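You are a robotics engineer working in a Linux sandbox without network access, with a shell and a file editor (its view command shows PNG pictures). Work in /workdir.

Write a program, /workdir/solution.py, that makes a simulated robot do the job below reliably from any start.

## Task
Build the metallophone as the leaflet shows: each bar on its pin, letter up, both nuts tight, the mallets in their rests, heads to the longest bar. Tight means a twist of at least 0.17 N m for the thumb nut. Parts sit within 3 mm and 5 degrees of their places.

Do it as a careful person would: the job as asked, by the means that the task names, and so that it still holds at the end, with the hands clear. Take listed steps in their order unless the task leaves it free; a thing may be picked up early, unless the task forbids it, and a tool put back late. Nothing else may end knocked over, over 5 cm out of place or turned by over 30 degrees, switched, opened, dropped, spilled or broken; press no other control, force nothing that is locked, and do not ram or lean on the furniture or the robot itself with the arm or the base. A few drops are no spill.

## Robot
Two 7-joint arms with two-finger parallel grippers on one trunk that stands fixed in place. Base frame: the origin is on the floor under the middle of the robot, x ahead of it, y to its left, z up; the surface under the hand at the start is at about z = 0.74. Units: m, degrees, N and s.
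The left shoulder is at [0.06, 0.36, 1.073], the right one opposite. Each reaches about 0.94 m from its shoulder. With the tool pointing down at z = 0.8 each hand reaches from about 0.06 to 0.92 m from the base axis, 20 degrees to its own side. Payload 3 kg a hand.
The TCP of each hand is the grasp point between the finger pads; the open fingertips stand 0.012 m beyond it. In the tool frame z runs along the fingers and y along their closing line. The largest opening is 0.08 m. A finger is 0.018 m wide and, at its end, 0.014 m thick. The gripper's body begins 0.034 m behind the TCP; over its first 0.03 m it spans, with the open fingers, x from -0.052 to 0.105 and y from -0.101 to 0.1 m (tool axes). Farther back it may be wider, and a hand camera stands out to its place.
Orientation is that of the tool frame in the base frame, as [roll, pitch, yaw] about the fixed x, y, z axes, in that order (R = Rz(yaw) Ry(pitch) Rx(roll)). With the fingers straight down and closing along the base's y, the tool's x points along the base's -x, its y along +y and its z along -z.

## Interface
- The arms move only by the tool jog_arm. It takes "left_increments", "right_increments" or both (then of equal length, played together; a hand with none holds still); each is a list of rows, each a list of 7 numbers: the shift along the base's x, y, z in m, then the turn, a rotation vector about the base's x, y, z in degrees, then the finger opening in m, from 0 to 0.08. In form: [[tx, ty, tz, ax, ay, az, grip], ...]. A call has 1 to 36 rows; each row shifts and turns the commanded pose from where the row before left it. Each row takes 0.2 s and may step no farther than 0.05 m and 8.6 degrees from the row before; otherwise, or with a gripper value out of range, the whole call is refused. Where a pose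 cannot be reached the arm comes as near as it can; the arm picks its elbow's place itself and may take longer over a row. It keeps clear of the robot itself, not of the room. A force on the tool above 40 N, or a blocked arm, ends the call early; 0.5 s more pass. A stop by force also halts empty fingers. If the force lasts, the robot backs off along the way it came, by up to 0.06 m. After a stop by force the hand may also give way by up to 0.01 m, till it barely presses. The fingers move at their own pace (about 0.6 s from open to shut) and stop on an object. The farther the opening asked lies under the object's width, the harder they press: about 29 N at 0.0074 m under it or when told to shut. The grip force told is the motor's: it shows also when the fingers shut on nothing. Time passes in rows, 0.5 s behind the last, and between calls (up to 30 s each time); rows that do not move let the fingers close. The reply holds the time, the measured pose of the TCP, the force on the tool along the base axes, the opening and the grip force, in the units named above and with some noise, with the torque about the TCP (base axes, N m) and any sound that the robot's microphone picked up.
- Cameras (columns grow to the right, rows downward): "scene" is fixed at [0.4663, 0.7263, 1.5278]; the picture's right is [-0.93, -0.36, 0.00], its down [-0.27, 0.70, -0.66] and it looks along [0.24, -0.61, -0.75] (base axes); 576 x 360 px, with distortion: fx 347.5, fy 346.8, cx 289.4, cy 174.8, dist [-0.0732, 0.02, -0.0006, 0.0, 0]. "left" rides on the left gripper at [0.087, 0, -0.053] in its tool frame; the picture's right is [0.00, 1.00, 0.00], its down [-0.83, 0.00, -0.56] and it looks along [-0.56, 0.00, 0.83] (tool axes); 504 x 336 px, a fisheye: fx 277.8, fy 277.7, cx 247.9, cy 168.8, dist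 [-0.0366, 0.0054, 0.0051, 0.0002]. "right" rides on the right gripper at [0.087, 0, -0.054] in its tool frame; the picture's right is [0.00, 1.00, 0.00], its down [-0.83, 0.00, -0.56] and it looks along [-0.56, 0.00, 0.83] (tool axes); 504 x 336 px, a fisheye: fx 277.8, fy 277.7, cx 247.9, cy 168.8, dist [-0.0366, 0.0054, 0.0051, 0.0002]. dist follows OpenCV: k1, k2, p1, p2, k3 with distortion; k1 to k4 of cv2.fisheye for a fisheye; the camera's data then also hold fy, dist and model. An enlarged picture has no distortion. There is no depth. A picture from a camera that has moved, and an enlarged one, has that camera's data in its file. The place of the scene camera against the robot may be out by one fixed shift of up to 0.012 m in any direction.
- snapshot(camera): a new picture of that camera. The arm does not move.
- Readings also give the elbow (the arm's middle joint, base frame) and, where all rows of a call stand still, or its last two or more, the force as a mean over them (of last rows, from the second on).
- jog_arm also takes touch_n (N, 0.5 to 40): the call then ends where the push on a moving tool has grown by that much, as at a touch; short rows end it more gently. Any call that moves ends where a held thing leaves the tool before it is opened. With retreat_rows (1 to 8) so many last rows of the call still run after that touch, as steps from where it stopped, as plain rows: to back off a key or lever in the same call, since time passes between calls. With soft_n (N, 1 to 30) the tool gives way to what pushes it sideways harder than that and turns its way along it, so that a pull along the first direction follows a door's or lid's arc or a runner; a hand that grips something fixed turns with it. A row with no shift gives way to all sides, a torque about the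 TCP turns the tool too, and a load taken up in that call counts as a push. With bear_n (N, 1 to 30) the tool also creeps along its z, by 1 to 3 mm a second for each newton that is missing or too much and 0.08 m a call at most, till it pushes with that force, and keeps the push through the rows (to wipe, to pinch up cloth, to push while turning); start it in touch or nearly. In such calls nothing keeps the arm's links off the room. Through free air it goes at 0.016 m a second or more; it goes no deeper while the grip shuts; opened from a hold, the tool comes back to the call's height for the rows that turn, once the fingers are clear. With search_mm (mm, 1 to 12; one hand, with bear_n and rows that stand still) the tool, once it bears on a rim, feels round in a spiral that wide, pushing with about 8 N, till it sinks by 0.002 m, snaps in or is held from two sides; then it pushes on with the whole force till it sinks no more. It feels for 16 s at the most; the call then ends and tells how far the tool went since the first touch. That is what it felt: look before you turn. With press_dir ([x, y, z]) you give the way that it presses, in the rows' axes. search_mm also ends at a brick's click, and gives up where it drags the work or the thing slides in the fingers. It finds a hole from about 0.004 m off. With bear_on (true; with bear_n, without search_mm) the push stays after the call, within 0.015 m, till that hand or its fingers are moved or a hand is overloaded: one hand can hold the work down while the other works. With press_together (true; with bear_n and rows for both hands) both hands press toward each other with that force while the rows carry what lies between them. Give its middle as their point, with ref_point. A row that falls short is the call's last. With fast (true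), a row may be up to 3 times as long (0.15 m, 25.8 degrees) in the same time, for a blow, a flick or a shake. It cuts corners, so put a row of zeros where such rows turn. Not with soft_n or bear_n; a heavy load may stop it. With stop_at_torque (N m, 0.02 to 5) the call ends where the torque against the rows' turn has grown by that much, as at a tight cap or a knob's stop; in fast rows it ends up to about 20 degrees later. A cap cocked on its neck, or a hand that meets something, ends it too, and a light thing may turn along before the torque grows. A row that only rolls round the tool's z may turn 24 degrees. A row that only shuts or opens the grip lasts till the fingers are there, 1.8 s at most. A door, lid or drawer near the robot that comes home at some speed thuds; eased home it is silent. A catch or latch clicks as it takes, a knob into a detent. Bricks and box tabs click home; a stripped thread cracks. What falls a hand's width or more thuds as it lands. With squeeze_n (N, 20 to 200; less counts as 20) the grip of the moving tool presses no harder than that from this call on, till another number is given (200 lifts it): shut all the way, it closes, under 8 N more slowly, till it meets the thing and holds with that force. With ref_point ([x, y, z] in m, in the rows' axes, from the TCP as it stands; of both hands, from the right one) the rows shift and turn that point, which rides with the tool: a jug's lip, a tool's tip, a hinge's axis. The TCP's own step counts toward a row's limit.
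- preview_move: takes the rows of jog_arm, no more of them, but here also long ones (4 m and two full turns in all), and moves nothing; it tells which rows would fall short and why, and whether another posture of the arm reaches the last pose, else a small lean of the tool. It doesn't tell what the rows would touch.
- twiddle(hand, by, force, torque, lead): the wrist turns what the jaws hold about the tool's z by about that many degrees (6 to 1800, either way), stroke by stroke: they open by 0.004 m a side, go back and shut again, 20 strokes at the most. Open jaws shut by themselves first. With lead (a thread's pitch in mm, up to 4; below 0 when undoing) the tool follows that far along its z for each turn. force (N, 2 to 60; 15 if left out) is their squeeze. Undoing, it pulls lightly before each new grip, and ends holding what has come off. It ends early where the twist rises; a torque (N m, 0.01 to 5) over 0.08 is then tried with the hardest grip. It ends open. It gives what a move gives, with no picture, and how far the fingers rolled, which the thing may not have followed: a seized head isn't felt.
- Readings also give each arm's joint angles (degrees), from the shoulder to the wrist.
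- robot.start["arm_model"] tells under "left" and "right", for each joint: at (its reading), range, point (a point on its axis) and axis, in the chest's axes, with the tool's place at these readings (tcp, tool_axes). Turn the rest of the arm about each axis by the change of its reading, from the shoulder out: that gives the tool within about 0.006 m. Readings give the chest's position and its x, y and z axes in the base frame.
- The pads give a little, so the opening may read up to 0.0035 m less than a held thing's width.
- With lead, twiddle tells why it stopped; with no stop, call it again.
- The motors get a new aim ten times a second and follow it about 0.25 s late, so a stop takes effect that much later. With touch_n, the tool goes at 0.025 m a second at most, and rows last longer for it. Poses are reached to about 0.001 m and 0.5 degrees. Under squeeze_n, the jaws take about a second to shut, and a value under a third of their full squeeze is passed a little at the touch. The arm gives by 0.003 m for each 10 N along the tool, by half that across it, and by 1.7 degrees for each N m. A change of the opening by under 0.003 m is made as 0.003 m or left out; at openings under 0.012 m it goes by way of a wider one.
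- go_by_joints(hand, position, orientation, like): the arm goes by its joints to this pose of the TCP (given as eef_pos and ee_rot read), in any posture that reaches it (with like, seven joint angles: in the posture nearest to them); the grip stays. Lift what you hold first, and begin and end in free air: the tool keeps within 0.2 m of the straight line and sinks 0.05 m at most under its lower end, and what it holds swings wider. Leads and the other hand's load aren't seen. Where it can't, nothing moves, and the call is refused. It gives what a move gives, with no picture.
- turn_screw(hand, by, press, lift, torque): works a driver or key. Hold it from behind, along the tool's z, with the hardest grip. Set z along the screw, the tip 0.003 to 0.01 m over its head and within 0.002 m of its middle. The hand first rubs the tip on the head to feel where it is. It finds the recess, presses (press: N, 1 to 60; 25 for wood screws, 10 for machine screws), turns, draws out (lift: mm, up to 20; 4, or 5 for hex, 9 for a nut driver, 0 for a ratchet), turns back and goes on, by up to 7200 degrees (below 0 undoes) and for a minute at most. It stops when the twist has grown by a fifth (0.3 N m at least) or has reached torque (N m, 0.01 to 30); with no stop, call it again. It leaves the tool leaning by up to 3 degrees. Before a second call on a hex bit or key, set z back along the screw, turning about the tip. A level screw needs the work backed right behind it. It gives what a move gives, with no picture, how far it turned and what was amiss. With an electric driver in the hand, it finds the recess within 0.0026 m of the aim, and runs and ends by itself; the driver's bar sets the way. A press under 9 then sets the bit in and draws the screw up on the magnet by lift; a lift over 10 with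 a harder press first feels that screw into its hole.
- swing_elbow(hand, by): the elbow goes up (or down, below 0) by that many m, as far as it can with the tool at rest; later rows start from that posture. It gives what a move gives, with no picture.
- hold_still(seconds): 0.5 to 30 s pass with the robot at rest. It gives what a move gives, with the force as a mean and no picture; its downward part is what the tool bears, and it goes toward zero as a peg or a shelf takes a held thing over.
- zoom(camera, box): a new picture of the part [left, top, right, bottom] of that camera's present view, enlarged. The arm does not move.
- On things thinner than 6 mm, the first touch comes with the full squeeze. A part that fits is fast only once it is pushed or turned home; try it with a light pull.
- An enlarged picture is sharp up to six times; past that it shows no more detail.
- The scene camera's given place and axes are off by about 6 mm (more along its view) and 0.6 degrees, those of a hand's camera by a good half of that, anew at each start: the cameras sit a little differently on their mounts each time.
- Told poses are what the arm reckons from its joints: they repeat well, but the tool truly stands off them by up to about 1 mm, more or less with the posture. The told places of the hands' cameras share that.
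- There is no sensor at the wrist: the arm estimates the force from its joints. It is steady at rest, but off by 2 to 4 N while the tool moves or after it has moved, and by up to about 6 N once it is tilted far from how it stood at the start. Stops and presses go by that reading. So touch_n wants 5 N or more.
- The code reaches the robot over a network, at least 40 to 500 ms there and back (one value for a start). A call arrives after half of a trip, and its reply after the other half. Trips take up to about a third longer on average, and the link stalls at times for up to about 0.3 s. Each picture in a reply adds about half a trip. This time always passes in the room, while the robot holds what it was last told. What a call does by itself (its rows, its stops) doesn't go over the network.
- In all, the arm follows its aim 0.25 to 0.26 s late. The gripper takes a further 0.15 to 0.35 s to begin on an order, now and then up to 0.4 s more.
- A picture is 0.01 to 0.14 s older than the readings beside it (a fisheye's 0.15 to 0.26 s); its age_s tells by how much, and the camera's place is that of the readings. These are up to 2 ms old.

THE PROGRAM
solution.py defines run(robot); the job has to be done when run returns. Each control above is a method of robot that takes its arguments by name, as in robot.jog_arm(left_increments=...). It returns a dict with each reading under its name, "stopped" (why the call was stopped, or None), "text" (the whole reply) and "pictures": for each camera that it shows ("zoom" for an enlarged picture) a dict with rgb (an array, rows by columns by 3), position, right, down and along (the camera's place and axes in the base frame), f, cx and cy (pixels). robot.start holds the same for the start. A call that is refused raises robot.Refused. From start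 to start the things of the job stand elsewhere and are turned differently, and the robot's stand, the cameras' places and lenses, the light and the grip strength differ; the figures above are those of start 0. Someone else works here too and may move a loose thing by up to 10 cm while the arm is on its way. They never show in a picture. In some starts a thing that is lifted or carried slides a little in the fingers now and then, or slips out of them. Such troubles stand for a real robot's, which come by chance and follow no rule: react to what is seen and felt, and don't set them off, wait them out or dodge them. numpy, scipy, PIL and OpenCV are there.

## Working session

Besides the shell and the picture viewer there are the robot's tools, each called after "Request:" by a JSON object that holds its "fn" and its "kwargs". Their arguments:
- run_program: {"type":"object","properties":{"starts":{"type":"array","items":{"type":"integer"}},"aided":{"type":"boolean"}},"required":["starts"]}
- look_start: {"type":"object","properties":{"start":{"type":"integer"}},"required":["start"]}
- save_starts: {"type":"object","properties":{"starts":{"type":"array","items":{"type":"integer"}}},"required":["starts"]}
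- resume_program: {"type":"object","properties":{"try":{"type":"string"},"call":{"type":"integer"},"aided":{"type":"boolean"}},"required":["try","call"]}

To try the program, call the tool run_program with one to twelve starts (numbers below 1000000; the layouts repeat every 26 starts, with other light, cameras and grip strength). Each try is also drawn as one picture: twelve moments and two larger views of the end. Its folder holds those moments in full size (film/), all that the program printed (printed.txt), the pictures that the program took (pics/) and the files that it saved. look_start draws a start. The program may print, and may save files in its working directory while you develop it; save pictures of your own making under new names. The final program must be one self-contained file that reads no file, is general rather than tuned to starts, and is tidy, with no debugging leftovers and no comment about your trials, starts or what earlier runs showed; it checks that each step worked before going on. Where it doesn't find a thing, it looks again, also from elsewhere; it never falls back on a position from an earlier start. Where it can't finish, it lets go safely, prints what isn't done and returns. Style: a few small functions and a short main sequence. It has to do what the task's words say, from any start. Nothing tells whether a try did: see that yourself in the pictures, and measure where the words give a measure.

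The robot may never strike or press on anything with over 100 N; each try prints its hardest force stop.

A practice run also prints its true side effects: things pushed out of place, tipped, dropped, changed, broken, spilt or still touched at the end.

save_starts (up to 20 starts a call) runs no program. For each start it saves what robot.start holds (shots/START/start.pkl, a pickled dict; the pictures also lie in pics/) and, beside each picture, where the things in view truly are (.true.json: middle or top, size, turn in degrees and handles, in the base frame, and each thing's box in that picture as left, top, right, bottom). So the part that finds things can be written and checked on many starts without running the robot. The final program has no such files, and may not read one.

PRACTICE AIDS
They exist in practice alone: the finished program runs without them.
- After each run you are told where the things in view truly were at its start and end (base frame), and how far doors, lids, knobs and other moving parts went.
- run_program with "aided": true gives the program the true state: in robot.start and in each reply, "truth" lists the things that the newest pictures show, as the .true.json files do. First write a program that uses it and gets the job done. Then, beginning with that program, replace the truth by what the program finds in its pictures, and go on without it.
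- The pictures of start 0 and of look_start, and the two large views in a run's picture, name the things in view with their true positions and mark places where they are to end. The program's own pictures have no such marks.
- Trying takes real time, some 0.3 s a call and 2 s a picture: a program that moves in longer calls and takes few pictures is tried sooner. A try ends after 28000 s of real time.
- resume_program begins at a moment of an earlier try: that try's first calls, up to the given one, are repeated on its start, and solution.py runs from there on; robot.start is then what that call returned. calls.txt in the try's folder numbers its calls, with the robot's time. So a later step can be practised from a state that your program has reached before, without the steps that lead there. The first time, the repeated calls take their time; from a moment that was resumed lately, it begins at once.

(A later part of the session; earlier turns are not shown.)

```bash
cd /workdir && sed -n 500,1000p solution.py
```

```text
    for view in views:
        clear = view.shows(cells) & ~hidden(cells.reshape(-1, 3), view.eye, view.hand, 0.0).reshape(cells.shape[:2])
        steep = clear * unit(view.eye - cells)[..., 2] ** 8
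        total, weight = total + steep * view.read(view.likeness(paint), cells), weight + steep
    return (total / weight).astype(np.float32)


def search(model, views, low, high, z, yaws, count, cell=2.5 * MM):
    """The level poses at height z, between the corners low and high, where the model's paint shows best."""
    pad = int(np.linalg.norm(model.rows[:, :2], axis=1).max() / cell) + 12
    nx, ny = ((np.array(high) - low) / cell).astype(int)
    grid = np.dstack([*np.mgrid[-pad:nx + pad, -pad:ny + pad] * cell, np.zeros((nx + 2 * pad, ny + 2 * pad))])
    scores = np.ones((len(yaws), nx, ny), np.float32)
    for paint, level, weight, sides in model.patches:
        layer = plan(views, paint, grid + (*low, z + level))
        for score, yaw in zip(scores, yaws):
            contrast = []
            for side in sides:
                steps = np.round(apply(pose(yaw=yaw), side)[..., :2] / cell).astype(int) + pad
                inside, outside = (sum(layer[i:i + nx, j:j + ny] for i, j in spots) / len(spots) for spots in steps)
                contrast.append(inside - outside)
            blend = 0.35 * np.min(contrast[:2], 0) + 0.5 * np.min(contrast, 0) + 0.15 * np.mean(contrast, 0)
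            score *= (np.maximum(blend, 0) + 0.02) ** weight
    best, turn, found = scores.max(0), scores.argmax(0), []
    for _ in range(count):
        i, j = np.unravel_index(best.argmax(), best.shape)
        found.append((best[i, j], pose((low[0] + i * cell, low[1] + j * cell, z), yaws[turn[i, j]])))
        best[max(i - 12, 0):i + 13, max(j - 12, 0):j + 13] = -1
    return found


# ---------------------------------------------------------------- the arms

FLIP = pose(roll=180)   # from the tool's axes to the hand's: x toward the camera, z away from the fingertips
WIDE = 0.08
REACH = 0.708           # the farthest that the wrist is sent from the shoulder
TRAVEL = TABLE + 0.13   # the height of the TCP on its way
TWIST = 0.28            # N m; what the nuts are tightened to, with room for the error of the reading


def hand_boxes(T, opening):
    """Fingers, body and camera of a hand at T."""
    m = Model()
    for side in (-1, 1):
        m.solid((0, side * (opening / MM / 2 + 7), -2), (18, 14, 20))
        m.solid((0, side * (opening / MM / 2 + 14), 21), (22, 26, 26))
    m.solid((0, 0, 66), (66, 204, 64))
    m.solid((-35, 0, 72), (34, 40, 56))
    m.solid((85, 0, 66), (56, 60, 64))
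    return m.solids(T)


class Arm:
    def __init__(self, robot, side):
        self.robot, self.side, self.sign = robot, side, 1 if side == "left" else -1
        self.shoulder = np.array([0.06, 0.36 * self.sign, robot.start["chest position"][2]])
        self.home = pose((0.66, 0.55 * self.sign, 1.02), 180)
        self.note(robot.start)
        self.aim, self.opening, self.first_posture, self.camera = self.at, WIDE, self.joints, Camera()
        self.lens = robot.start["pictures"][side]
        self.lens_place = inv(self.at) @ told_pose(self.lens)

    def note(self, reply):
        roll, pitch, yaw = reply[self.side + "_ee_rot"]
        self.at = pose(reply[self.side + "_eef_pos"], yaw, pitch, roll) @ FLIP
        self.width, self.twist = reply[self.side + "_width"], reply[self.side + "_torque"][2]
        self.joints = reply[self.side + "_joint angles"]
        return reply

    def easy_yaw(self, T):
        """The hand's yaw at T that leaves the wrist's joint in the middle of its range."""
        out = T[:3, 3] - self.shoulder
        return np.degrees(np.arctan2(out[1], out[0])) + 180 - 45 * self.sign

    def heading(self, T):
        """The hand's yaw, counted so that the wrist's joint never passes its stop; and how far that joint is turned."""
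        middle = self.easy_yaw(T)
        turn = wrap(np.degrees(np.arctan2(T[1, 0] - T[0, 1], T[0, 0] + T[1, 1])) - middle)
        return middle + turn, abs(turn)

    def stretch(self, T):
        """How far the wrist is from the shoulder with the hand at T."""
        flange = T[:3, 3] + 0.207 * T[:3, 2] - self.shoulder
        up = flange @ T[:3, 2]
        return np.hypot(np.linalg.norm(flange - up * T[:3, 2]) - 0.088, up)

    def reaches(self, T):
        return 0.25 < self.stretch(T) < REACH and self.heading(T)[1] < 156

    def jog(self, poses, **options):
        """Runs through the poses, a row for each; tells whether nothing stopped the hand.

        The robot takes steps only, so `aim` keeps count of them and is drawn toward the readings.
        """
        for first in range(0, len(poses), 36):
            rows = []
            for T in poses[first:first + 36]:
                shift = np.round(T[:3, 3] - self.aim[:3, 3], 4)
                turn = Rotation.from_matrix(T[:3, :3] @ self.aim[:3, :3].T).as_rotvec(degrees=True)
                rows.append([*map(float, shift), *map(float, turn), float(self.opening)])
                self.aim = pose(self.aim[:3, 3] + shift - T[:3, 3]) @ T
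            reply = self.note(self.robot.jog_arm(**{self.side + "_increments": rows}, **options))
            if reply["stopped"] or "out of reach" in reply["text"]:
                self.aim = self.at
                return False
            self.aim = self.aim @ twist(gap(self.aim, self.at) / 4)
        return True

    def path(self, start, goal, step=0.035):
        """Poses straight to the goal, easing in and out, at most `step` apart."""
        yaws = [self.heading(T)[0] for T in (start, goal)]
        leans = [gap(pose(T[:3, 3], yaw), T)[3:] for T, yaw in zip((start, goal), yaws)]
        way, turn, tip = goal[:3, 3] - start[:3, 3], yaws[1] - yaws[0], leans[1] - leans[0]
        angle = abs(turn) + np.degrees(np.linalg.norm(tip))
        count = int(1.3 * max(np.linalg.norm(way) / step, angle / 8)) + 1
        even = np.arange(1, count + 1) / count
        return [pose(start[:3, 3] + s * way, yaws[0] + s * turn) @ twist(np.r_[0, 0, 0, leans[0] + s * tip])
                for s in even - 0.3 * np.sin(2 * np.pi * even) / (2 * np.pi)]

    def move(self, goal, step=0.035, **options):
        return self.jog(self.path(self.aim, goal, step) + [goal], **options)

    def feel(self, goal, step=0.003):
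        """Slowly to the goal; stops at a touch."""
        return self.move(goal, step, touch_n=8)

    def stir(self, goal, radius):
        """Down to the goal along a tight spiral, which shakes a hole off any ledge that it meets."""
        count = int(8 * (self.aim[2, 3] - goal[2, 3]) / 0.0015) + 8
        steps = np.arange(1, count + 1)
        radii = radius * np.minimum(np.minimum(steps, count - steps) / 6, 1)
        shifts = np.c_[radii * np.cos(steps * np.pi / 4), radii * np.sin(steps * np.pi / 4),
                       (self.aim[2, 3] - goal[2, 3]) * (1 - steps / count)]
        return self.jog([pose(shift) @ goal for shift in shifts], touch_n=16)

    def travel(self, goal):
        """Up, across and down to the goal; a turn that would overstretch the arm is made nearer to the shoulder."""
        stops = []
        if np.linalg.norm(gap(self.aim, goal) / spread(25, 8)) > 1:
            ends = [raised(T, max(TRAVEL - T[2, 3], 0)) for T in (self.aim, goal)]
            if max(map(self.stretch, self.path(*ends))) > max(REACH, *map(self.stretch, ends)) + 0.004:
                near = ends[1][:3, 3] + 0.15 * unit((self.shoulder - goal[:3, 3]) * (1, 1, 0))
                stops = [pose(near - T[:3, 3]) @ T for T in ends]
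            rises, sinks = (int(T[2, 3] < TRAVEL - 0.005) for T in (self.aim, goal))
            stops = ends[:1] * rises + stops + ends[1:] * sinks
        return all(self.move(T) for T in stops + [goal])

    def park(self):
        if np.linalg.norm((self.aim - self.home)[:3, 3]) > 0.02:
            self.travel(self.home)

    def unwind(self):
        """Takes up the first posture again before the upper arm has crept round to the shoulder's stop."""
        if abs(self.joints[2]) > 55:
            self.park()
            with suppress(self.robot.Refused):
                self.note(self.robot.go_by_joints(hand=self.side, position=self.home[:3, 3].tolist(),
                                                  orientation=[180, 0, 180], like=self.first_posture))
                self.aim = self.at

    def grip(self, opening):
        self.opening = float(np.clip(opening, 0, WIDE))
        self.jog([self.aim])

    def turn(self, degrees):
        """Turns the hand about its own axis; gives the twist that it then reads."""
        self.jog([self.aim @ pose(yaw=degrees)])
        return self.twist

    def twiddle(self, degrees):
        """Runs a nut down, and ends open; tells whether the twist stopped it."""
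        reply = self.note(self.robot.twiddle(hand=self.side, by=degrees, lead=1.0, torque=TWIST))
        self.aim, self.opening = self.at, self.width
        return bool(reply["stopped"])

    def look(self, point=None, size=0.0):
        """A whole picture; with `size`, also an enlarged one that is about that much across at the point."""
        hand = hand_boxes(self.at, self.width)[:5]
        pictures = [self.robot.snapshot(camera=self.side)["pictures"][self.side]]
        if size:
            T = self.at @ self.lens_place
            half = np.clip(self.lens["f"] * size / 2 / np.linalg.norm(point - T[:3, 3]), 42, 150)
            middle = np.clip(project(self.lens, T, point), half, np.array(self.lens["rgb"].shape[1::-1]) - half)
            box = [int(v) for v in (*(middle - half), *(middle + half))]
            pictures.append(self.robot.zoom(camera=self.side, box=box)["pictures"]["zoom"])
        return [View(picture, self.camera, hand) for picture in pictures]


# ---------------------------------------------------------------- finding things

LOOSE = spread(8, (3, 3, 5))                    # how far a lying part may be from its guess
LEVEL = spread((5, 5, 1), (0.03, 0.03, 2))      # the frame stands flat on the table
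CLOSE = spread((1, 1, 0.1), (0.03, 0.03, 0.15))  # for the last bit of a fit
HELD = [spread((0.5, 0.5, 3), (0.5, 1, 0.5)), spread((2, 1, 6), (1, 4, 1)), spread((8, 2, 8), (3, 12, 3))]
LETTER = 0.04                                   # the least lettering of a bar's upper face
LIFTS = (0, 22, 44)                             # mm; a lost part may lie on a tray, on the frame or on the bars


class Mishap(Exception):
    """A step went wrong in a way that another attempt may mend; `lost` has to be looked for first."""

    def __init__(self, reason, lost=None):
        super().__init__(reason)
        self.lost = lost


class Unfinished(Exception):
    """A step can't be done."""


class Bench:
    """The arms, the frame and the parts."""

    def __init__(self, robot):
        self.arms = [Arm(robot, "left"), Arm(robot, "right")]
        self.frame, self.parts = Part("frame", draw_frame(), 14, (22, 29), (0, -19, 19, -38, 38, -57, 57)), list_parts()
        self.rail, self.bars, self.strip = self.parts[0], self.parts[1:9], self.parts[9]
        self.nuts, self.mallets, self.surroundings = self.parts[10:12], self.parts[12:], []

    def use(self, arm):
        """Gets an arm with an empty hand ready, and sends the other one out of its way."""
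        for other in self.arms:
            if other is not arm:
                other.park()
        arm.unwind()
        return arm

    def model(self, part):
        """The frame's own edges are faint, so it is drawn with all that sits on it."""
        if part is not self.frame:
            return part.model
        whole = draw_frame()
        for other in self.parts:
            if other.seated:
                whole.join(other.model, other.seat)
        return whole

    def solids(self, but=None):
        things = [p for p in [self.frame] + self.parts if p is not but and p.pose is not None]
        return [box for p in things for box in p.model.solids(p.pose)]

    def over_frame(self, T):
        return self.frame.pose is not None and np.all(np.abs(inv(self.frame.pose) @ T)[:2, 3] < (0.2, 0.125))

    def note(self, part, T):
        """Takes down a part's pose; what sits on the frame goes with it."""
        if part is self.frame and part.pose is not None:
            for other in self.parts:
                if other.seated:
                    other.pose = T @ inv(part.pose) @ other.pose
        part.pose = T


def best_fit(model, starts, views, hiders):
    """The best supported fit from starts (guess, slack, reach), and its support; the first have a small lead."""
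    fits = (fit([(model, guess, slack)], views, reach, hiders)[0] for guess, slack, reach in starts)
    fits, supports = zip(*((T, support(model, T, views, hiders)) for T in fits))
    best = np.argmax(supports - 0.06 * np.linspace(0, 1, len(fits)))
    return fits[best], supports[best]


def other_ways(part):
    """More starts for a fit: the frame may face the other way, a long part lie farther along, a nut lean on a rim."""
    if part.kind == "frame":
        return [(pose((*part.pose[:2, 3], TABLE), yaw_of(part.pose) + 180), LEVEL, reach) for reach in (4, 9, 14)]
    if part.kind != "nut":
        return [(part.pose @ pose_mm(x), LOOSE, 6) for x in (-10, 10, -20, 20)]
    middle = pose(apply(part.pose, (0, 0, 6.5 * MM)), yaw_of(part.pose))
    return [(middle @ pose(yaw=way, pitch=22) @ pose_mm(z=-6.5, yaw=-way), spread(8, (8, 8, 5)), 9)
            for way in range(0, 360, 45)]


def leanings(part, T):
    """Starts for the fit of a long part that has fallen near T: it may lie level, lean on the frame or be rolled."""
    middle = pose(apply(T, part.middle[:3, 3]), yaw_of(T))
    pitch, roll = np.degrees(0.055 / np.ptp(part.model.rows[:, 0])), 35 * (part.kind != "mallet")
    leans = [pose(pitch=p, roll=r) for p, r in ((0, 0), (pitch, 0), (-pitch, 0), (0, roll), (0, -roll))]
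    slack = spread(15, (15 if roll else 0.1, 15, 15))
    return [(raised(middle @ lean, lift * MM) @ inv(part.middle), slack, 14) for lean in leans for lift in (0, 15)]


def measure(bench, part, views, reaches=(2, 4, 9), slacks=(LOOSE,) * 3, more=()):
    """Fits the part to the views, where it may be out by one of `reaches`; tells whether they show it."""
    hiders = bench.solids(but=part)
    if part is bench.frame:
        guess = pose((*part.pose[:2, 3], TABLE), yaw_of(part.pose))
        loose = [box for p in bench.parts if p.pose is not None and not p.seated for box in p.model.solids(p.pose)]
        T, sure = best_fit(bench.model(part), [*((guess, LEVEL, reach) for reach in reaches), *more], views, loose)
        T = fit([(part.model, T, CLOSE)], views, 1.4, hiders)[0]
    else:
        T, sure = best_fit(part.model, [*((part.pose, *start) for start in zip(slacks, reaches)), *more], views, hiders)
    if sure > part.sure:
        bench.note(part, T)
    return sure > part.sure


def find_stud(bench, nut, views):
    """The nut's seat by the tip of its stud."""
    seat = bench.frame.pose @ nut.seat
    shifts = product((0, -1.7, 1.7, -3.4, 3.4), repeat=2)
    starts = [(seat @ pose_mm(x, y), spread((1.5, 1.5, 0.05), 0.01), 1.4) for x, y in shifts]
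    T, sure = best_fit(draw_stud(), starts, views, nut.model.solids(nut.pose))
    return T if sure > 0.6 else seat


def lettering(bar, T, view):
    """How strongly strokes show where the bar's letter belongs; shade and gloss are too smooth to count."""
    spots = np.dstack([*np.mgrid[10:20, -8:9], np.full((10, 17), 6)]) - (BARS[bar.name.split()[0]] / 2, 0, 0)
    light = view.read(view.tints[..., 2], apply(T, spots * MM))
    return np.abs(light - cv2.GaussianBlur(light, (0, 0), 2.5)).mean()


def candidates(bench, part, views, low=(0.5, -0.65), high=(1.0, 0.78), lifts=(0,)):
    """Where the part may lie, about one of `lifts` (mm) higher than on a tray: (merit, pose), the best first.

    Where its height is open, it is fitted to two views.
    """
    yaws = np.arange(0, 360 if part.kind == "mallet" else 180, {"nut": 180, "bar": 4}.get(part.kind, 1.5))
    on_tray = {"nut": 5, "mallet": 16}.get(part.kind, 11)
    heights = [TABLE] if part is bench.frame else TABLE + (np.array(lifts) + on_tray) * MM
    slack = LEVEL * (2, 2, 3, 1, 1, 2) if part is bench.frame else spread((10, 10, 5), (2, 2, 5)) * len(lifts)
    twins = [p.pose for p in bench.parts if p.name == part.name and p is not part and p.pose is not None]
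    model, found = bench.model(part), []
    for score, guess in [hit for z in heights for hit in search(model, views, low, high, z, yaws, 8) if hit[0] > 0.08]:
        if guess[2, 3] > heights[0] and not bench.over_frame(guess):
            continue
        steepest = sorted(views, key=lambda v: -unit(v.eye - guess[:3, 3])[2] - v.shows(guess[:3, 3], 30))
        del steepest[min(len(lifts), 2):]
        for turn in (0, 180) if part is bench.frame else (0,):
            T = fit([(model, guess @ pose(yaw=turn), slack)], steepest, 9)[0]
            merit = support(model, T, steepest) + min(score, 0.4)
            if part.kind == "bar":
                T = max((T, T @ pose(yaw=180)), key=lambda way: lettering(part, way, steepest[0]))
            if all(np.linalg.norm((T - twin)[:3, 3]) > 0.018 for twin in twins):
                found.append((merit, T))
    return sorted(found, key=lambda hit: -hit[0])


def recognise(bench, part, found):
    """Takes down the best of the part's candidates; tells whether that is good enough."""
    merit, T = max(found, key=lambda hit: hit[0], default=(0, None))
    if merit > part.sure + 0.15:
        bench.note(part, T)
    return merit > part.sure + 0.15


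def overview(bench, x=0.63):
    """Pictures of the whole table from above."""
    views = []
    for arm, ys in zip(bench.arms, ((0.48, 0.26, 0.05), (-0.36, -0.14))):
        bench.use(arm).grip(WIDE)
        for y in ys:
            arm.travel(pose((x, y, TABLE + 0.29), 180))
            views += arm.look()
    return views


def calibrate(bench, arm):
    """Learns how the hand's camera sits, from close looks at the nearest bars from four sides."""
    bars = [p for p in bench.bars if p.pose is not None]
    bars = sorted(bars, key=lambda p: np.linalg.norm(p.pose[:3, 3] - arm.shoulder))[:4]
    if not bars:
        return False
    middle, views, arm.camera.mount = pose(bars[0].pose[:3, 3]), [], np.eye(4)
    straight = arm.heading(middle)[0] - wrap(arm.heading(middle)[0] - 180 + 45 * arm.sign)
    for turn, lean in ((-120, 0), (-40, -22), (60, 0), (130, -22)):
        bench.use(arm).travel(middle @ pose(yaw=straight + turn, pitch=lean) @ pose_mm(z=110))
        views += arm.look(middle[:3, 3], 0.15)
    for reach in (9, 2):
        items = [(bar.model, settled(bar.pose), spread(8, (0.2, 0.2, 3))) for bar in bars]
        for bar, T in zip(bars, fit(items, views, reach, camera=arm.camera)):
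            bar.pose = T
    return all(support(bars[0].model, bars[0].pose, [view]) > 0.6 for view in views[::2])


def survey(bench):
    """Calibrates both cameras and finds everything; the room beside the far ends of the trays counts as taken."""
    todo = list(bench.arms)
    for _ in range(3):
        views = overview(bench)
        for arm in bench.arms:
            arm.camera.balance([view for view in views if view.camera is arm.camera])
        for bar in bench.bars:
            recognise(bench, bar, candidates(bench, bar, views))
        todo = [arm for arm in todo if not calibrate(bench, arm)]
        if not todo:
            break
    else:
        raise Unfinished("the cameras could not be calibrated")
    for part in [bench.frame] + bench.parts:
        recognise(bench, part, candidates(bench, part, views))
    if bench.frame.pose is not None:
        measure(bench, bench.frame, views, more=other_ways(bench.frame))
    for a, b in (bench.nuts, bench.mallets):
        if a.pose is not None and b.pose is not None and a.pose[1, 3] < b.pose[1, 3]:
            a.pose, b.pose = b.pose, a.pose
    ys = [part.pose[1, 3] for part in bench.parts if part.pose is not None]
    beside = min(ys) - 0.535, max(ys) + 0.535
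    bench.surroundings = [(pose((1.3, y, TABLE)), np.array([0.49, 0.5, 0.15])) for y in beside]


def look_at(bench, arm, point, height, size=0.0, across=(0, 0, 0)):
    """Takes pictures of a point from the nearest place that shows it well, looking square to `across`."""
    places = [pose((*point[:2], max(point[2] + height, TRAVEL)), yaw) @ pose_mm(back)
              for yaw in range(0, 360, 15) for back in np.array((0, 40, 80, 130)) + (height - 0.1) * 500]
    options = [(3000 * np.linalg.norm((T[:3, 3] - point)[:2]) + 250 * abs(T[:3, 0] @ across) + 300 * (a is not arm)
                + abs(a.heading(T)[0] - a.heading(a.aim)[0]), i, a)
               for i, T in enumerate(places) for a in bench.arms if a.reaches(T)]
    if not options:
        return []
    _, i, arm = min(options, key=lambda option: option[0])
    bench.use(arm).opening = WIDE
    arm.travel(places[i])
    return arm.look(point, size)


def look_over(bench, arm, part, places, size):
    """Close looks at places along a part; at a mallet from the side, which shows best where it ends."""
    across = part.pose[:3, 0] * (part.kind == "mallet")
    return [view for x in places for view in look_at(bench, arm, apply(part.pose, (x * MM, 0, 0)), 0.1, size, across)]


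def look_round(bench, arm, part, T):
    """Candidates for the part round T, level or leaning, as seen from three places above."""
    spots = [apply(pose((*T[:2, 3], TABLE), way), (0.07, 0, 0)) for way in (50, 170, 290)]
    views = [view for spot in spots for view in look_at(bench, arm, spot, 0.24)]
    found = candidates(bench, part, views, T[:2, 3] - 0.14, T[:2, 3] + 0.14, LIFTS)[:2] if views else []
    if part.kind not in ("frame", "nut"):
        for merit, level in list(found):
            leaning, sure = best_fit(part.model, leanings(part, level), views, ())
            found.append((merit + sure - support(part.model, level, views), leaning))
    return found


def locate(bench, arm, part):
    """Looks for a part that has gone astray: round its last place, then all over the table till the find is clear."""
    part.face_up = part.kind not in ("bar", "nut")
    found = [] if part.pose is None else look_round(bench, arm, part, part.pose)
    for x, clear in ((0.63, 0.9), (0.72, 0.75), (0.55, 0.65)):
        if all(merit < clear for merit, _ in found):
            for _, T in candidates(bench, part, overview(bench, x), lifts=LIFTS)[:2]:
                found += look_round(bench, arm, part, T)
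    if not recognise(bench, part, found):
        raise Unfinished(f"the {part.name} is nowhere to be seen")


def inspect(bench, arm, part):
    """Looks closely where a part has come to lie."""
    for _ in range(4):
        views = look_over(bench, arm, part, (0, *part.sights), 0.12)
        if views and part is not bench.frame:
            measure(bench, bench.frame, views)
        if views and measure(bench, part, views):
            return views
        locate(bench, arm, part)
    raise Unfinished(f"the {part.name} can't be made out")


def shows_face(bench, part):
    """Looks closely whether a bar shows its letter, and at which end; or whether a nut has its collar underneath."""
    views = inspect(bench, bench.arms[0], part)
    if part.kind == "nut":
        starts, hiders = [(part.pose, LOOSE, 2)], bench.solids(but=part)
        up, down = (best_fit(draw_nut(collar_up), starts, views, hiders)[1] for collar_up in (False, True))
        return up > down
    ways = part.pose, part.pose @ pose(yaw=180)
    letters = [lettering(part, T, views[0]) for T in ways]
    lettered = max(letters) > LETTER
    part.pose = ways[np.argmax(letters if lettered else [support(part.model, T, views) for T in ways])]
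    return lettered


# ---------------------------------------------------------------- choosing a grasp

PLAY = 0.0055   # how much wider than a part the fingers come down, and open to let go
LONG = ("rail", "strip")    # these go over both studs
DROPS = dict(nut=0.0058, mallet=0.004)  # how far over its seat a nut's thread takes, and a rest's notch takes over


def crowding(T, opening, boxes):
    """How many points of a hand at T lie inside the boxes."""
    points = []
    for box, half in hand_boxes(T, opening):
        grid = np.meshgrid(*[np.linspace(-h, h, 2 + int(h / 0.004)) for h in half[:2]], [-half[2], 0.003 - half[2], 0])
        points.append(apply(box, np.stack(grid, -1).reshape(-1, 3)))
    points = np.vstack(points)
    return sum(np.all(np.abs(apply(inv(box), points)) < half, 1).sum() for box, half in boxes
               if np.linalg.norm(box[:3, 3] - T[:3, 3]) < np.linalg.norm(half) + 0.15)


def lowest_release(part, T, boxes):
    """How far over T the hand has to stay for its fingers to clear the boxes, shut and open."""
    for drop in np.linspace(0.013, 0, 27):
        if any(crowding(raised(T, drop - 0.001), part.width + more, boxes) for more in (0, PLAY)):
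            break
    return drop


def roll_of(part):
    """How far a long part is rolled about its length, where that is too far for the hand to follow."""
    roll = np.degrees(np.arctan2(part.pose[2, 1], part.pose[2, 2]))
```

```bash
cd /workdir && sed -n 1000,1470p solution.py
```

```text
    roll = np.degrees(np.arctan2(part.pose[2, 1], part.pose[2, 2]))
    return roll if abs(roll) > 12 and part.kind != "nut" else 0


def stance(part):
    """The pose that the fingers go by; that of a rolled part is level across, at the height of its lower edge."""
    roll = roll_of(part)
    T = part.pose @ part.middle @ pose(roll=-roll) @ inv(part.middle)
    return settled(raised(T, -part.width / 2 * abs(np.sin(np.radians(roll)))))


def grasps(part):
    """Ways to hold the part, as (cost, the hand's pose in the part's axes)."""
    line = pose_mm(0, WALL_Y, yaw=WALL_YAW) if part.kind == "frame" else np.eye(4)
    turns, leans = (part.turns, (0,)) if part.kind == "nut" else ((0, 180), (0, 12, 22, 30, -12, -22))
    for (i, x), (j, tips), turn, lean in product(enumerate(part.holds), enumerate(part.tips), turns, leans):
        z = tips + 12 * np.cos(np.radians(lean)) + 7 * abs(np.sin(np.radians(lean)))
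        cost = 14 * i + (abs(x) - part.holds[0]) ** 2 / 60 + 50 * j + max(lean, -1.5 * lean)
        cost += 60 * (part.kind in ("bar", "mallet") and turn != 0)     # the camera is to see the hole, or the head
        yield cost, line @ pose_mm(x, 0, z, yaw=turn, pitch=-lean)


def sameness(A, B):
    """How nearly two poses of a hand put its fingers in the same places (0 to 1)."""
    return max(1 / (1 + np.sum((gap(A @ pose(yaw=turn), B) / spread(8, 30)) ** 2)) for turn in (0, 180))


def choose(bench, part, goals, failed=()):
    """The best (arm, grasp, goal) among the goals (cost, pose); hand poses that have failed come last."""
    here, options = stance(part), []
    for arm, (cost, grasp) in product(bench.arms, grasps(part)):
        start = here @ grasp
        if arm.reaches(start) and arm.reaches(raised(start, 0.06)):
            cost += 100 * sum(sameness(start, T) for T in failed)
            cost += 30 * abs(start[1, 1]) * (part.kind == "nut")        # along a tray there is more room than across it
            for extra, goal in goals:
                if arm.reaches(goal @ grasp):
                    (a, wrist_a), (b, wrist_b) = arm.heading(start), arm.heading(goal @ grasp)
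                    options.append((cost + extra + abs(a - b) / 20 + max(wrist_a, wrist_b) / 50, arm, grasp, goal))
    if not options:
        raise Unfinished(f"the {part.name} is out of reach")
    floor = np.clip(here[2, 3] - 0.004 * (part.kind == "mallet"), TABLE - 0.002, TABLE + 0.0055)
    boxes = bench.solids(but=part) + bench.surroundings + [(pose((0.8, 0, floor - 0.5)), np.array([1, 1, 0.5]))]
    best = (np.inf,)
    for cost, arm, grasp, goal in sorted(options, key=lambda option: option[0]):
        if cost >= best[0]:
            break
        hits = (crowding(here @ grasp, part.width + PLAY, boxes + part.model.solids(here))
                + crowding(raised(goal @ grasp, 0.0125), part.width, boxes))
        best = min(best, (cost + 150 * np.log1p(hits), arm, grasp, goal), key=lambda option: option[0])
    return best[1:]


# ---------------------------------------------------------------- handling a part

def focus(part, T, hand):
    """Where to look closely: at the part, between the fingers and the camera."""
    return T[:3, 3] if part.kind == "nut" else apply(hand, (0.04, 0, hand[:3, 2] @ (T - hand)[:3, 3]))


def pick(bench, arm, part, grasp):
    """Looks at the part while coming down and grips it; gives its pose in the hand."""
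    views = look_over(bench, arm, part, part.sights, 0.08)
    bench.use(arm)
    expected = part.pose
    stages = (0.07, WIDE, (6, 20), arm.travel), (0.028, part.width + 0.03, (2, 6), arm.feel)
    for height, arm.opening, reaches, go in stages:
        hand = stance(part) @ grasp
        if not go(raised(hand, height)):
            raise Mishap("the hand didn't get there")
        latest = arm.look(focus(part, part.pose, hand), 0.12)
        views += latest
        if not (measure(bench, part, views, reaches, more=other_ways(part))
                and support(part.model, part.pose, latest, bench.solids(but=part)) > part.sure - 0.1):
            raise Mishap("it isn't where it was", part)
        if np.degrees(np.linalg.norm(gap(expected, part.pose)[3:])) > 12:
            raise Mishap("it lies otherwise than it seemed")
    hand = stance(part) @ grasp
    arm.grip(part.width + PLAY)
    arm.feel(hand, 0.005)
    if arm.at[2, 3] > hand[2, 3] + 0.001:
        if (inv(stance(part)) @ arm.at)[2, 3] > (part.tips[-1] + 14) * MM:
            raise Mishap("the fingers met something", part)
        arm.move(raised(hand, arm.at[2, 3] + 0.001 - hand[2, 3]))
    arm.grip(0)
    if not on_edge(arm, part):
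        check_grip(arm, part)
    held, planned = inv(arm.at) @ stance(part), inv(grasp)
    return pose((held - planned)[:3, 3] * (1, 0, 1)) @ planned


def holds(arm, part):
    return abs(arm.width - part.width) < 0.004


def on_edge(arm, part):
    """Whether the fingers have stood a bar on its edge."""
    return part.kind == "bar" and abs(arm.width - 2 * part.middle[2, 3]) < 0.0015


def check_grip(arm, part):
    if not holds(arm, part):
        raise Mishap("it isn't in the fingers", part)


def check_hold(bench, arm, part, held):
    """Looks at the held part; gives its pose in the hand and the pictures."""
    check_grip(arm, part)
    part.pose = arm.at @ held
    views = arm.look(focus(part, part.pose, arm.at), 0.12)
    if not measure(bench, part, views, (2, 6, 14), HELD):
        raise Mishap("it has moved in the fingers", part)
    return inv(arm.at) @ part.pose, views


def anchor(bench, part, views):
    """The frame's pose as far as this part goes: bars go by the pin rail, and nuts by their stud."""
    if not measure(bench, bench.frame, views):
        raise Mishap("the frame isn't where it was", bench.frame)
    frame, rail = bench.frame.pose, bench.rail
    if part.kind == "bar" and measure(bench, rail, views, [1.4], [CLOSE]):
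        return rail.pose @ inv(rail.seat)
    if part.kind == "nut":
        return find_stud(bench, part, views) @ inv(part.seat)
    return frame


def miss(part, goal):
    """How far off, sideways, the part would come down where it matters."""
    xs = (-STUD_X, STUD_X) if part.kind in LONG else dict(mallet=(-50, 85), nut=(0,), bar=(0, 35))[part.kind]
    points = np.outer(xs, (MM, 0, 0))
    return np.linalg.norm((apply(part.pose, points) - apply(goal, points))[:, :2], axis=1).max()


def comes_free(arm):
    """Lifts a nut and moves it to both sides; tells whether what lies beside it stays behind."""
    spots = np.dstack([*np.mgrid[16:46, -25:26], np.full((30, 51), -12)]) * MM

    def hues(view, hand):
        return view.read(view.tints[..., 0] - view.tints[..., 1], apply(hand, spots))

    start, lifted, changes = arm.at, raised(arm.aim, 0.022), []
    before = hues(arm.look()[0], start)
    arm.move(lifted, 0.01)
    for aside in (-9, 9):
        arm.move(lifted @ pose_mm(0, aside), 0.01)
        view = arm.look()[0]
        changes.append([np.abs(hues(view, hand) - before).mean() for hand in (start, arm.at)])
    on_table, at_hand = np.mean(changes, 0)
    return on_table < max(at_hand, 0.16)


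def bring(arm, part, goal):
    if not arm.travel(goal):
        raise Mishap("the hand didn't get there" if holds(arm, part) else "it slipped out on the way", part)


def carry(arm, part, goal):
    start = arm.aim
    if part.kind != "nut":
        arm.move(raised(start, 0.02), 0.01)
    elif not comes_free(arm):
        set_down(arm, part, start)
        raise Unfinished("a thumb nut is stuck fast to its tray")
    check_grip(arm, part)
    bring(arm, part, goal)


def line_up(bench, arm, part, held, place):
    """Brings the held part over its seat by eye; gives its pose in the hand and the seat's pose."""
    for attempt in range(5):
        held, views = check_hold(bench, arm, part, held)
        goal = anchor(bench, part, views) @ place
        if attempt and miss(part, goal) < (0.6 + 0.15 * attempt) * MM:
            break
        if attempt:
            arm.move(raised(arm.aim, 0.006))
        arm.move(raised(goal @ inv(held), part.hover))
    return held, goal


def insert(bench, arm, part, held, place):
    """Lowers the held part onto its seat, or as near over it as the fingers can go.

    The eye is least sure along its line of sight, so further attempts aim a little nearer and farther.
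    """
    for attempt, nearer in enumerate((0, 1.3, -1.3, 0)):
        held, goal = line_up(bench, arm, part, held, place)
        hand = goal @ inv(held) @ pose_mm(nearer)
        arm.move(raised(hand, part.hover))
        drop = max(DROPS.get(part.kind, 0), lowest_release(part, hand, bench.solids(but=part)))
        if part.kind in LONG:
            arm.stir(raised(hand, 0.07 - place[2, 3]), (2 + 0.7 * attempt) * MM)
        if part.kind not in LONG or arm.at[2, 3] < hand[2, 3] + 0.073 - place[2, 3]:
            arm.feel(raised(hand, drop))
        after, _ = check_hold(bench, arm, part, held)
        if part.pose[2, 3] < goal[2, 3] + drop + 0.003 and tilt_of(inv(held) @ after) < 3:
            return
        held = after
        arm.move(raised(hand, part.hover + 0.012), 0.005)
    raise Mishap("it won't go onto its seat", part)


def set_down(arm, part, hand):
    """Lowers the held part till it stands, with the hand at about this pose."""
    arm.travel(raised(hand, 0.035))
    arm.feel(hand)
    let_go(arm, part)


def lay_down(bench, arm, part, held, goal):
    """Sets the held part down at the goal on the frame, with the fingertips just clear."""
    hand = goal @ inv(check_hold(bench, arm, part, held)[0])
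    set_down(arm, part, raised(hand, lowest_release(part, hand, bench.solids(but=part))))


def rest_for(bench, arm, part, held):
    """The part's rest, the way round that suits the wrist."""
    goals = [bench.frame.pose @ part.rest @ pose(yaw=turn) for turn in (0, 180)]
    return min(goals, key=lambda T: arm.heading(T @ inv(held))[1])


def tip_flat(bench, arm, part, held):
    """Sets a part that is held aslant on its rest; a bar that stands on edge there is pushed over with a finger."""
    part.pose = rest_for(bench, arm, part, held)
    hand, standing = part.pose @ inv(held), on_edge(arm, part)
    arm.move(raised(arm.aim, 0.02), 0.01)
    arm.travel(raised(hand, 0.035))
    arm.feel(raised(hand, lowest_release(part, hand, bench.solids(but=part))))
    if standing:
        arm.grip(part.width + PLAY)
        arm.move(raised(hand, held[2, 3] + 0.012 + 0.7 * part.width), 0.01)
        arm.feel(arm.aim @ pose((0, 0.85 * part.width, 0)))
    let_go(arm, part)
    locate(bench, arm, part)


def let_go(arm, part):
    arm.grip(part.width + PLAY)
    arm.move(raised(arm.aim, 0.035), 0.01)


def hand_over(bench, giver, part, held):
    """Passes the part face to face to the other hand, which so holds it the other way up; gives hand and hold."""
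    taker = bench.arms[1 - bench.arms.index(giver)]
    taker.unwind()
    carry(giver, part, pose((0.62, 0, TABLE + 0.21), 180, roll=90 * giver.sign))
    grasp = inv(check_hold(bench, giver, part, held)[0])
    turned = part.pose @ part.middle @ pose(roll=180) @ inv(part.middle)
    beside = grasp[0, 3] - np.copysign(0.027, grasp[0, 3]) if part.kind == "bar" else 0
    across = 90 * taker.sign * (part.kind == "nut")
    hand = turned @ pose((beside, 0, (part.tips[0] + 12) * MM), across - yaw_of(grasp))
    taker.opening = part.width + 0.02
    if taker.move(hand @ pose_mm(z=70)) and taker.feel(hand, 0.005):
        taker.grip(0)
    keeps, leaves = (taker, giver) if holds(taker, part) else (giver, taker)
    leaves.grip(part.width + 0.02)
    leaves.move(leaves.aim @ pose_mm(z=70), 0.01)
    leaves.park()
    return keeps, inv(keeps.at) @ (turned if keeps is taker else part.pose)


def in_place(bench, part):
    """Whether the part lies on its seat (on a pin or stud, any miss is a gross one); if so it goes with the frame."""
    seat = bench.frame.pose @ part.seat
    part.pose = min((part.pose @ pose(yaw=turn) for turn in part.turns), key=lambda T: np.linalg.norm(gap(seat, T)[3:]))
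    off = gap(seat, part.pose) / spread(1, 1)
    angle = np.abs(off[3:5] if part.kind == "nut" else off[4:]).max()
    aside, above = dict(mallet=(1.8, 3), nut=(5, 8), strip=(5, 6)).get(part.kind, (5, 4))
    part.seated = np.hypot(*off[:2]) < aside and -7 < off[2] < above and angle < 4
    return part.seated


def recover(bench, arm, part, origin, mishap):
    """Puts back what the hand still holds, and looks for what has gone astray."""
    print(f"Trying the {part.name} again: {mishap}.")
    if arm.opening == 0 and arm.width > 0.003:
        part.pose = origin[0]
        arm.move(raised(arm.aim, 0.02), 0.01)
        set_down(arm, part, origin[1])
    else:
        if arm.opening == 0:
            part.pose = pose(arm.at[:3, 3])
        arm.move(raised(arm.aim, 0.04), 0.01)
    if mishap.lost:
        locate(bench, arm, mishap.lost)


# ---------------------------------------------------------------- the job

def bring_frame_near(bench):
    """Sets the frame between the trays, studs to the back, where both hands reach it."""
    frame = bench.frame
    if frame.pose is None:
        locate(bench, bench.arms[0], frame)
    ys = np.array([p.pose[1, 3] for p in bench.bars if p.pose is not None])
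    goal = pose((0.68, (ys[ys > frame.pose[1, 3]].min() + ys[ys < frame.pose[1, 3]].max()) / 2, TABLE), -90)
    failed = []
    for _ in range(8):
        if np.linalg.norm(gap(goal, frame.pose) / spread(12, 4)) < 1:
            return
        arm, grasp, _ = choose(bench, frame, [(0, goal)], failed)
        origin = frame.pose, frame.pose @ grasp
        try:
            held = pick(bench, arm, frame, grasp)
        except Mishap as mishap:
            failed.append(origin[1])
            recover(bench, arm, frame, origin, mishap)
            continue
        hand = goal @ inv(held)
        if arm.move(raised(arm.aim, 0.032), 0.01) and holds(arm, frame):    # if it slips, it is set down where it is
            arm.move(raised(hand, 0.032), 0.02)
        arm.move(raised(arm.aim, hand[2, 3] - 0.003 - arm.aim[2, 3]), 0.003, touch_n=16)
        frame.pose = arm.at @ held
        let_go(arm, frame)
        inspect(bench, arm, frame)
    raise Unfinished("the frame can't be brought within reach")


def turn_over(bench, part, failed):
    """Lays a part that is face down on its rest, the other way up."""
    arm, grasp, _ = choose(bench, part, [(0, stance(part))], failed)
    origin = part.pose, stance(part) @ grasp
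    try:
        held = pick(bench, arm, part, grasp)
        origin = part.pose, arm.at
        arm, held = hand_over(bench, arm, part, held)
        goal = rest_for(bench, arm, part, held)
        origin = goal, goal @ inv(held)
        bring(arm, part, raised(origin[1], 0.035))
        lay_down(bench, arm, part, held, goal)
        part.pose = goal
    except Mishap as mishap:
        failed.append(origin[1])
        recover(bench, arm, part, origin, mishap)


def goals_of(bench, part):
    """Where the part may go next, as (cost, pose): to its seat, or to its rest to change hands or to be laid flat."""
    seat, rest = bench.frame.pose @ part.seat, bench.frame.pose @ part.rest
    if roll_of(part):
        return [(0, rest @ pose(yaw=turn)) for turn in (0, 180)]
    places = [(0, seat)] if np.linalg.norm((rest - part.pose)[:2, 3]) <= 0.03 else [(0, seat), (45, rest)]
    return [(cost, T @ pose(yaw=turn)) for cost, T in places for turn in part.turns]


def install(bench, part):
    """Brings a part onto its seat, face up.

    Nothing stops a mallet lengthwise, so a hand that has missed that way aims off by as much the next time.
    """
    failed, aim_off = [], dict.fromkeys(bench.arms, 0.0)
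    for _ in range(10):
        if part.pose is None:
            locate(bench, bench.arms[0], part)
        if not (part.face_up or roll_of(part)):
            part.face_up = shows_face(bench, part)
        if not (part.face_up or roll_of(part)):
            turn_over(bench, part, failed)
            continue
        arm, grasp, goal = choose(bench, part, goals_of(bench, part), failed)
        place, origin = inv(bench.frame.pose) @ goal, (part.pose, stance(part) @ grasp)
        try:
            held = pick(bench, arm, part, grasp)
            origin = part.pose, arm.at
            if roll_of(part) or on_edge(arm, part):
                tip_flat(bench, arm, part, held)
                continue
            if np.allclose(place[:3, 3], part.seat[:3, 3]):
                carry(arm, part, raised(goal @ inv(held), part.hover + (0.04 if part.kind in LONG else 0.014)))
                insert(bench, arm, part, held, place @ pose((aim_off[arm], 0, 0)))
                if part.kind == "nut":
                    arm.twiddle(900)
                let_go(arm, part)
            else:
                carry(arm, part, raised(goal @ inv(held), 0.035))
                lay_down(bench, arm, part, held, goal)
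            part.pose = bench.frame.pose @ place
            inspect(bench, arm, part)
            if in_place(bench, part):
                return
            if part.kind == "mallet":
                aim_off[arm] -= 0.7 * np.clip(gap(bench.frame.pose @ part.seat, part.pose)[0], -3 * MM, 3 * MM)
        except Mishap as mishap:
            failed.append(origin[1])
            recover(bench, arm, part, origin, mishap)
    raise Unfinished(f"the {part.name} isn't in its place")


def stands_twist(arm, nut):
    """Turns the nut on in the hardest grip, till the twist shows it tight or its corners force the fingers apart."""
    arm.grip(nut.width + PLAY)
    idle = np.mean([arm.turn(-1) for _ in range(8)])
    arm.grip(0)
    twists, widths = [0.0] * 4, []
    for _ in range(24):
        twists.append(arm.turn(-2) - idle)
        widths.append(arm.width)
        if np.mean(twists[-4:]) > TWIST or arm.width > min(widths) + 0.0007:
            return True
    return False


def tighten(bench, nut):
    """Runs a nut down onto the strip; one that doesn't look quite down has to stand the twist twice."""
    stood = 0
    for _ in range(6):
        arm = min(bench.arms, key=lambda a: np.linalg.norm(a.shoulder - nut.pose[:3, 3]))
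        bench.use(arm).opening = nut.width + 2 * PLAY
        hand = pose((*nut.pose[:2, 3], (bench.frame.pose @ nut.seat)[2, 3] + 0.018), arm.easy_yaw(nut.pose) + 20)
        arm.travel(raised(hand, 0.02))
        arm.feel(hand)
        if not arm.twiddle(1080):
            arm.move(raised(hand, -0.002))
            arm.twiddle(900)
        arm.move(raised(hand, -0.002))
        stood = stood + 1 if stands_twist(arm, nut) else 0
        let_go(arm, nut)
        inspect(bench, arm, nut)
        if not in_place(bench, nut):
            install(bench, nut)
        elif stood > (gap(bench.frame.pose @ nut.seat, nut.pose)[2] > 0.002):
            return
    raise Unfinished("a thumb nut isn't tight")


def fit_all(bench, parts):
    """Installs the parts in their order, and looks them over again, as one may have upset another."""
    for _ in range(3):
        for part in parts:
            if not part.seated:
                install(bench, part)
        for part in parts[:-1]:
            inspect(bench, bench.arms[0], part)
            in_place(bench, part)
        if all(part.seated for part in parts):
            return
    raise Unfinished("parts keep coming out of place")


def clear_hands(bench):
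    for arm in bench.arms:
        if arm.opening == 0:
            arm.feel(raised(arm.aim, TABLE + 0.012 - arm.aim[2, 3]))
            arm.grip(arm.width + PLAY)
            arm.move(raised(arm.aim, 0.035), 0.01)
        arm.park()


def run(robot):
    bench = Bench(robot)
    try:
        survey(bench)
        bring_frame_near(bench)
        install(bench, bench.rail)
        fit_all(bench, bench.bars)
        install(bench, bench.strip)
        for nut in bench.nuts:
            install(bench, nut)
            tighten(bench, nut)
        fit_all(bench, bench.mallets)
        print("The metallophone is built.")
    except (Unfinished, robot.Refused) as reason:
        loose = ", ".join(part.name for part in bench.parts if not part.seated)
        print(f"Not done: {reason}. Not in place: {loose or 'nothing'}.")
    clear_hands(bench)
```

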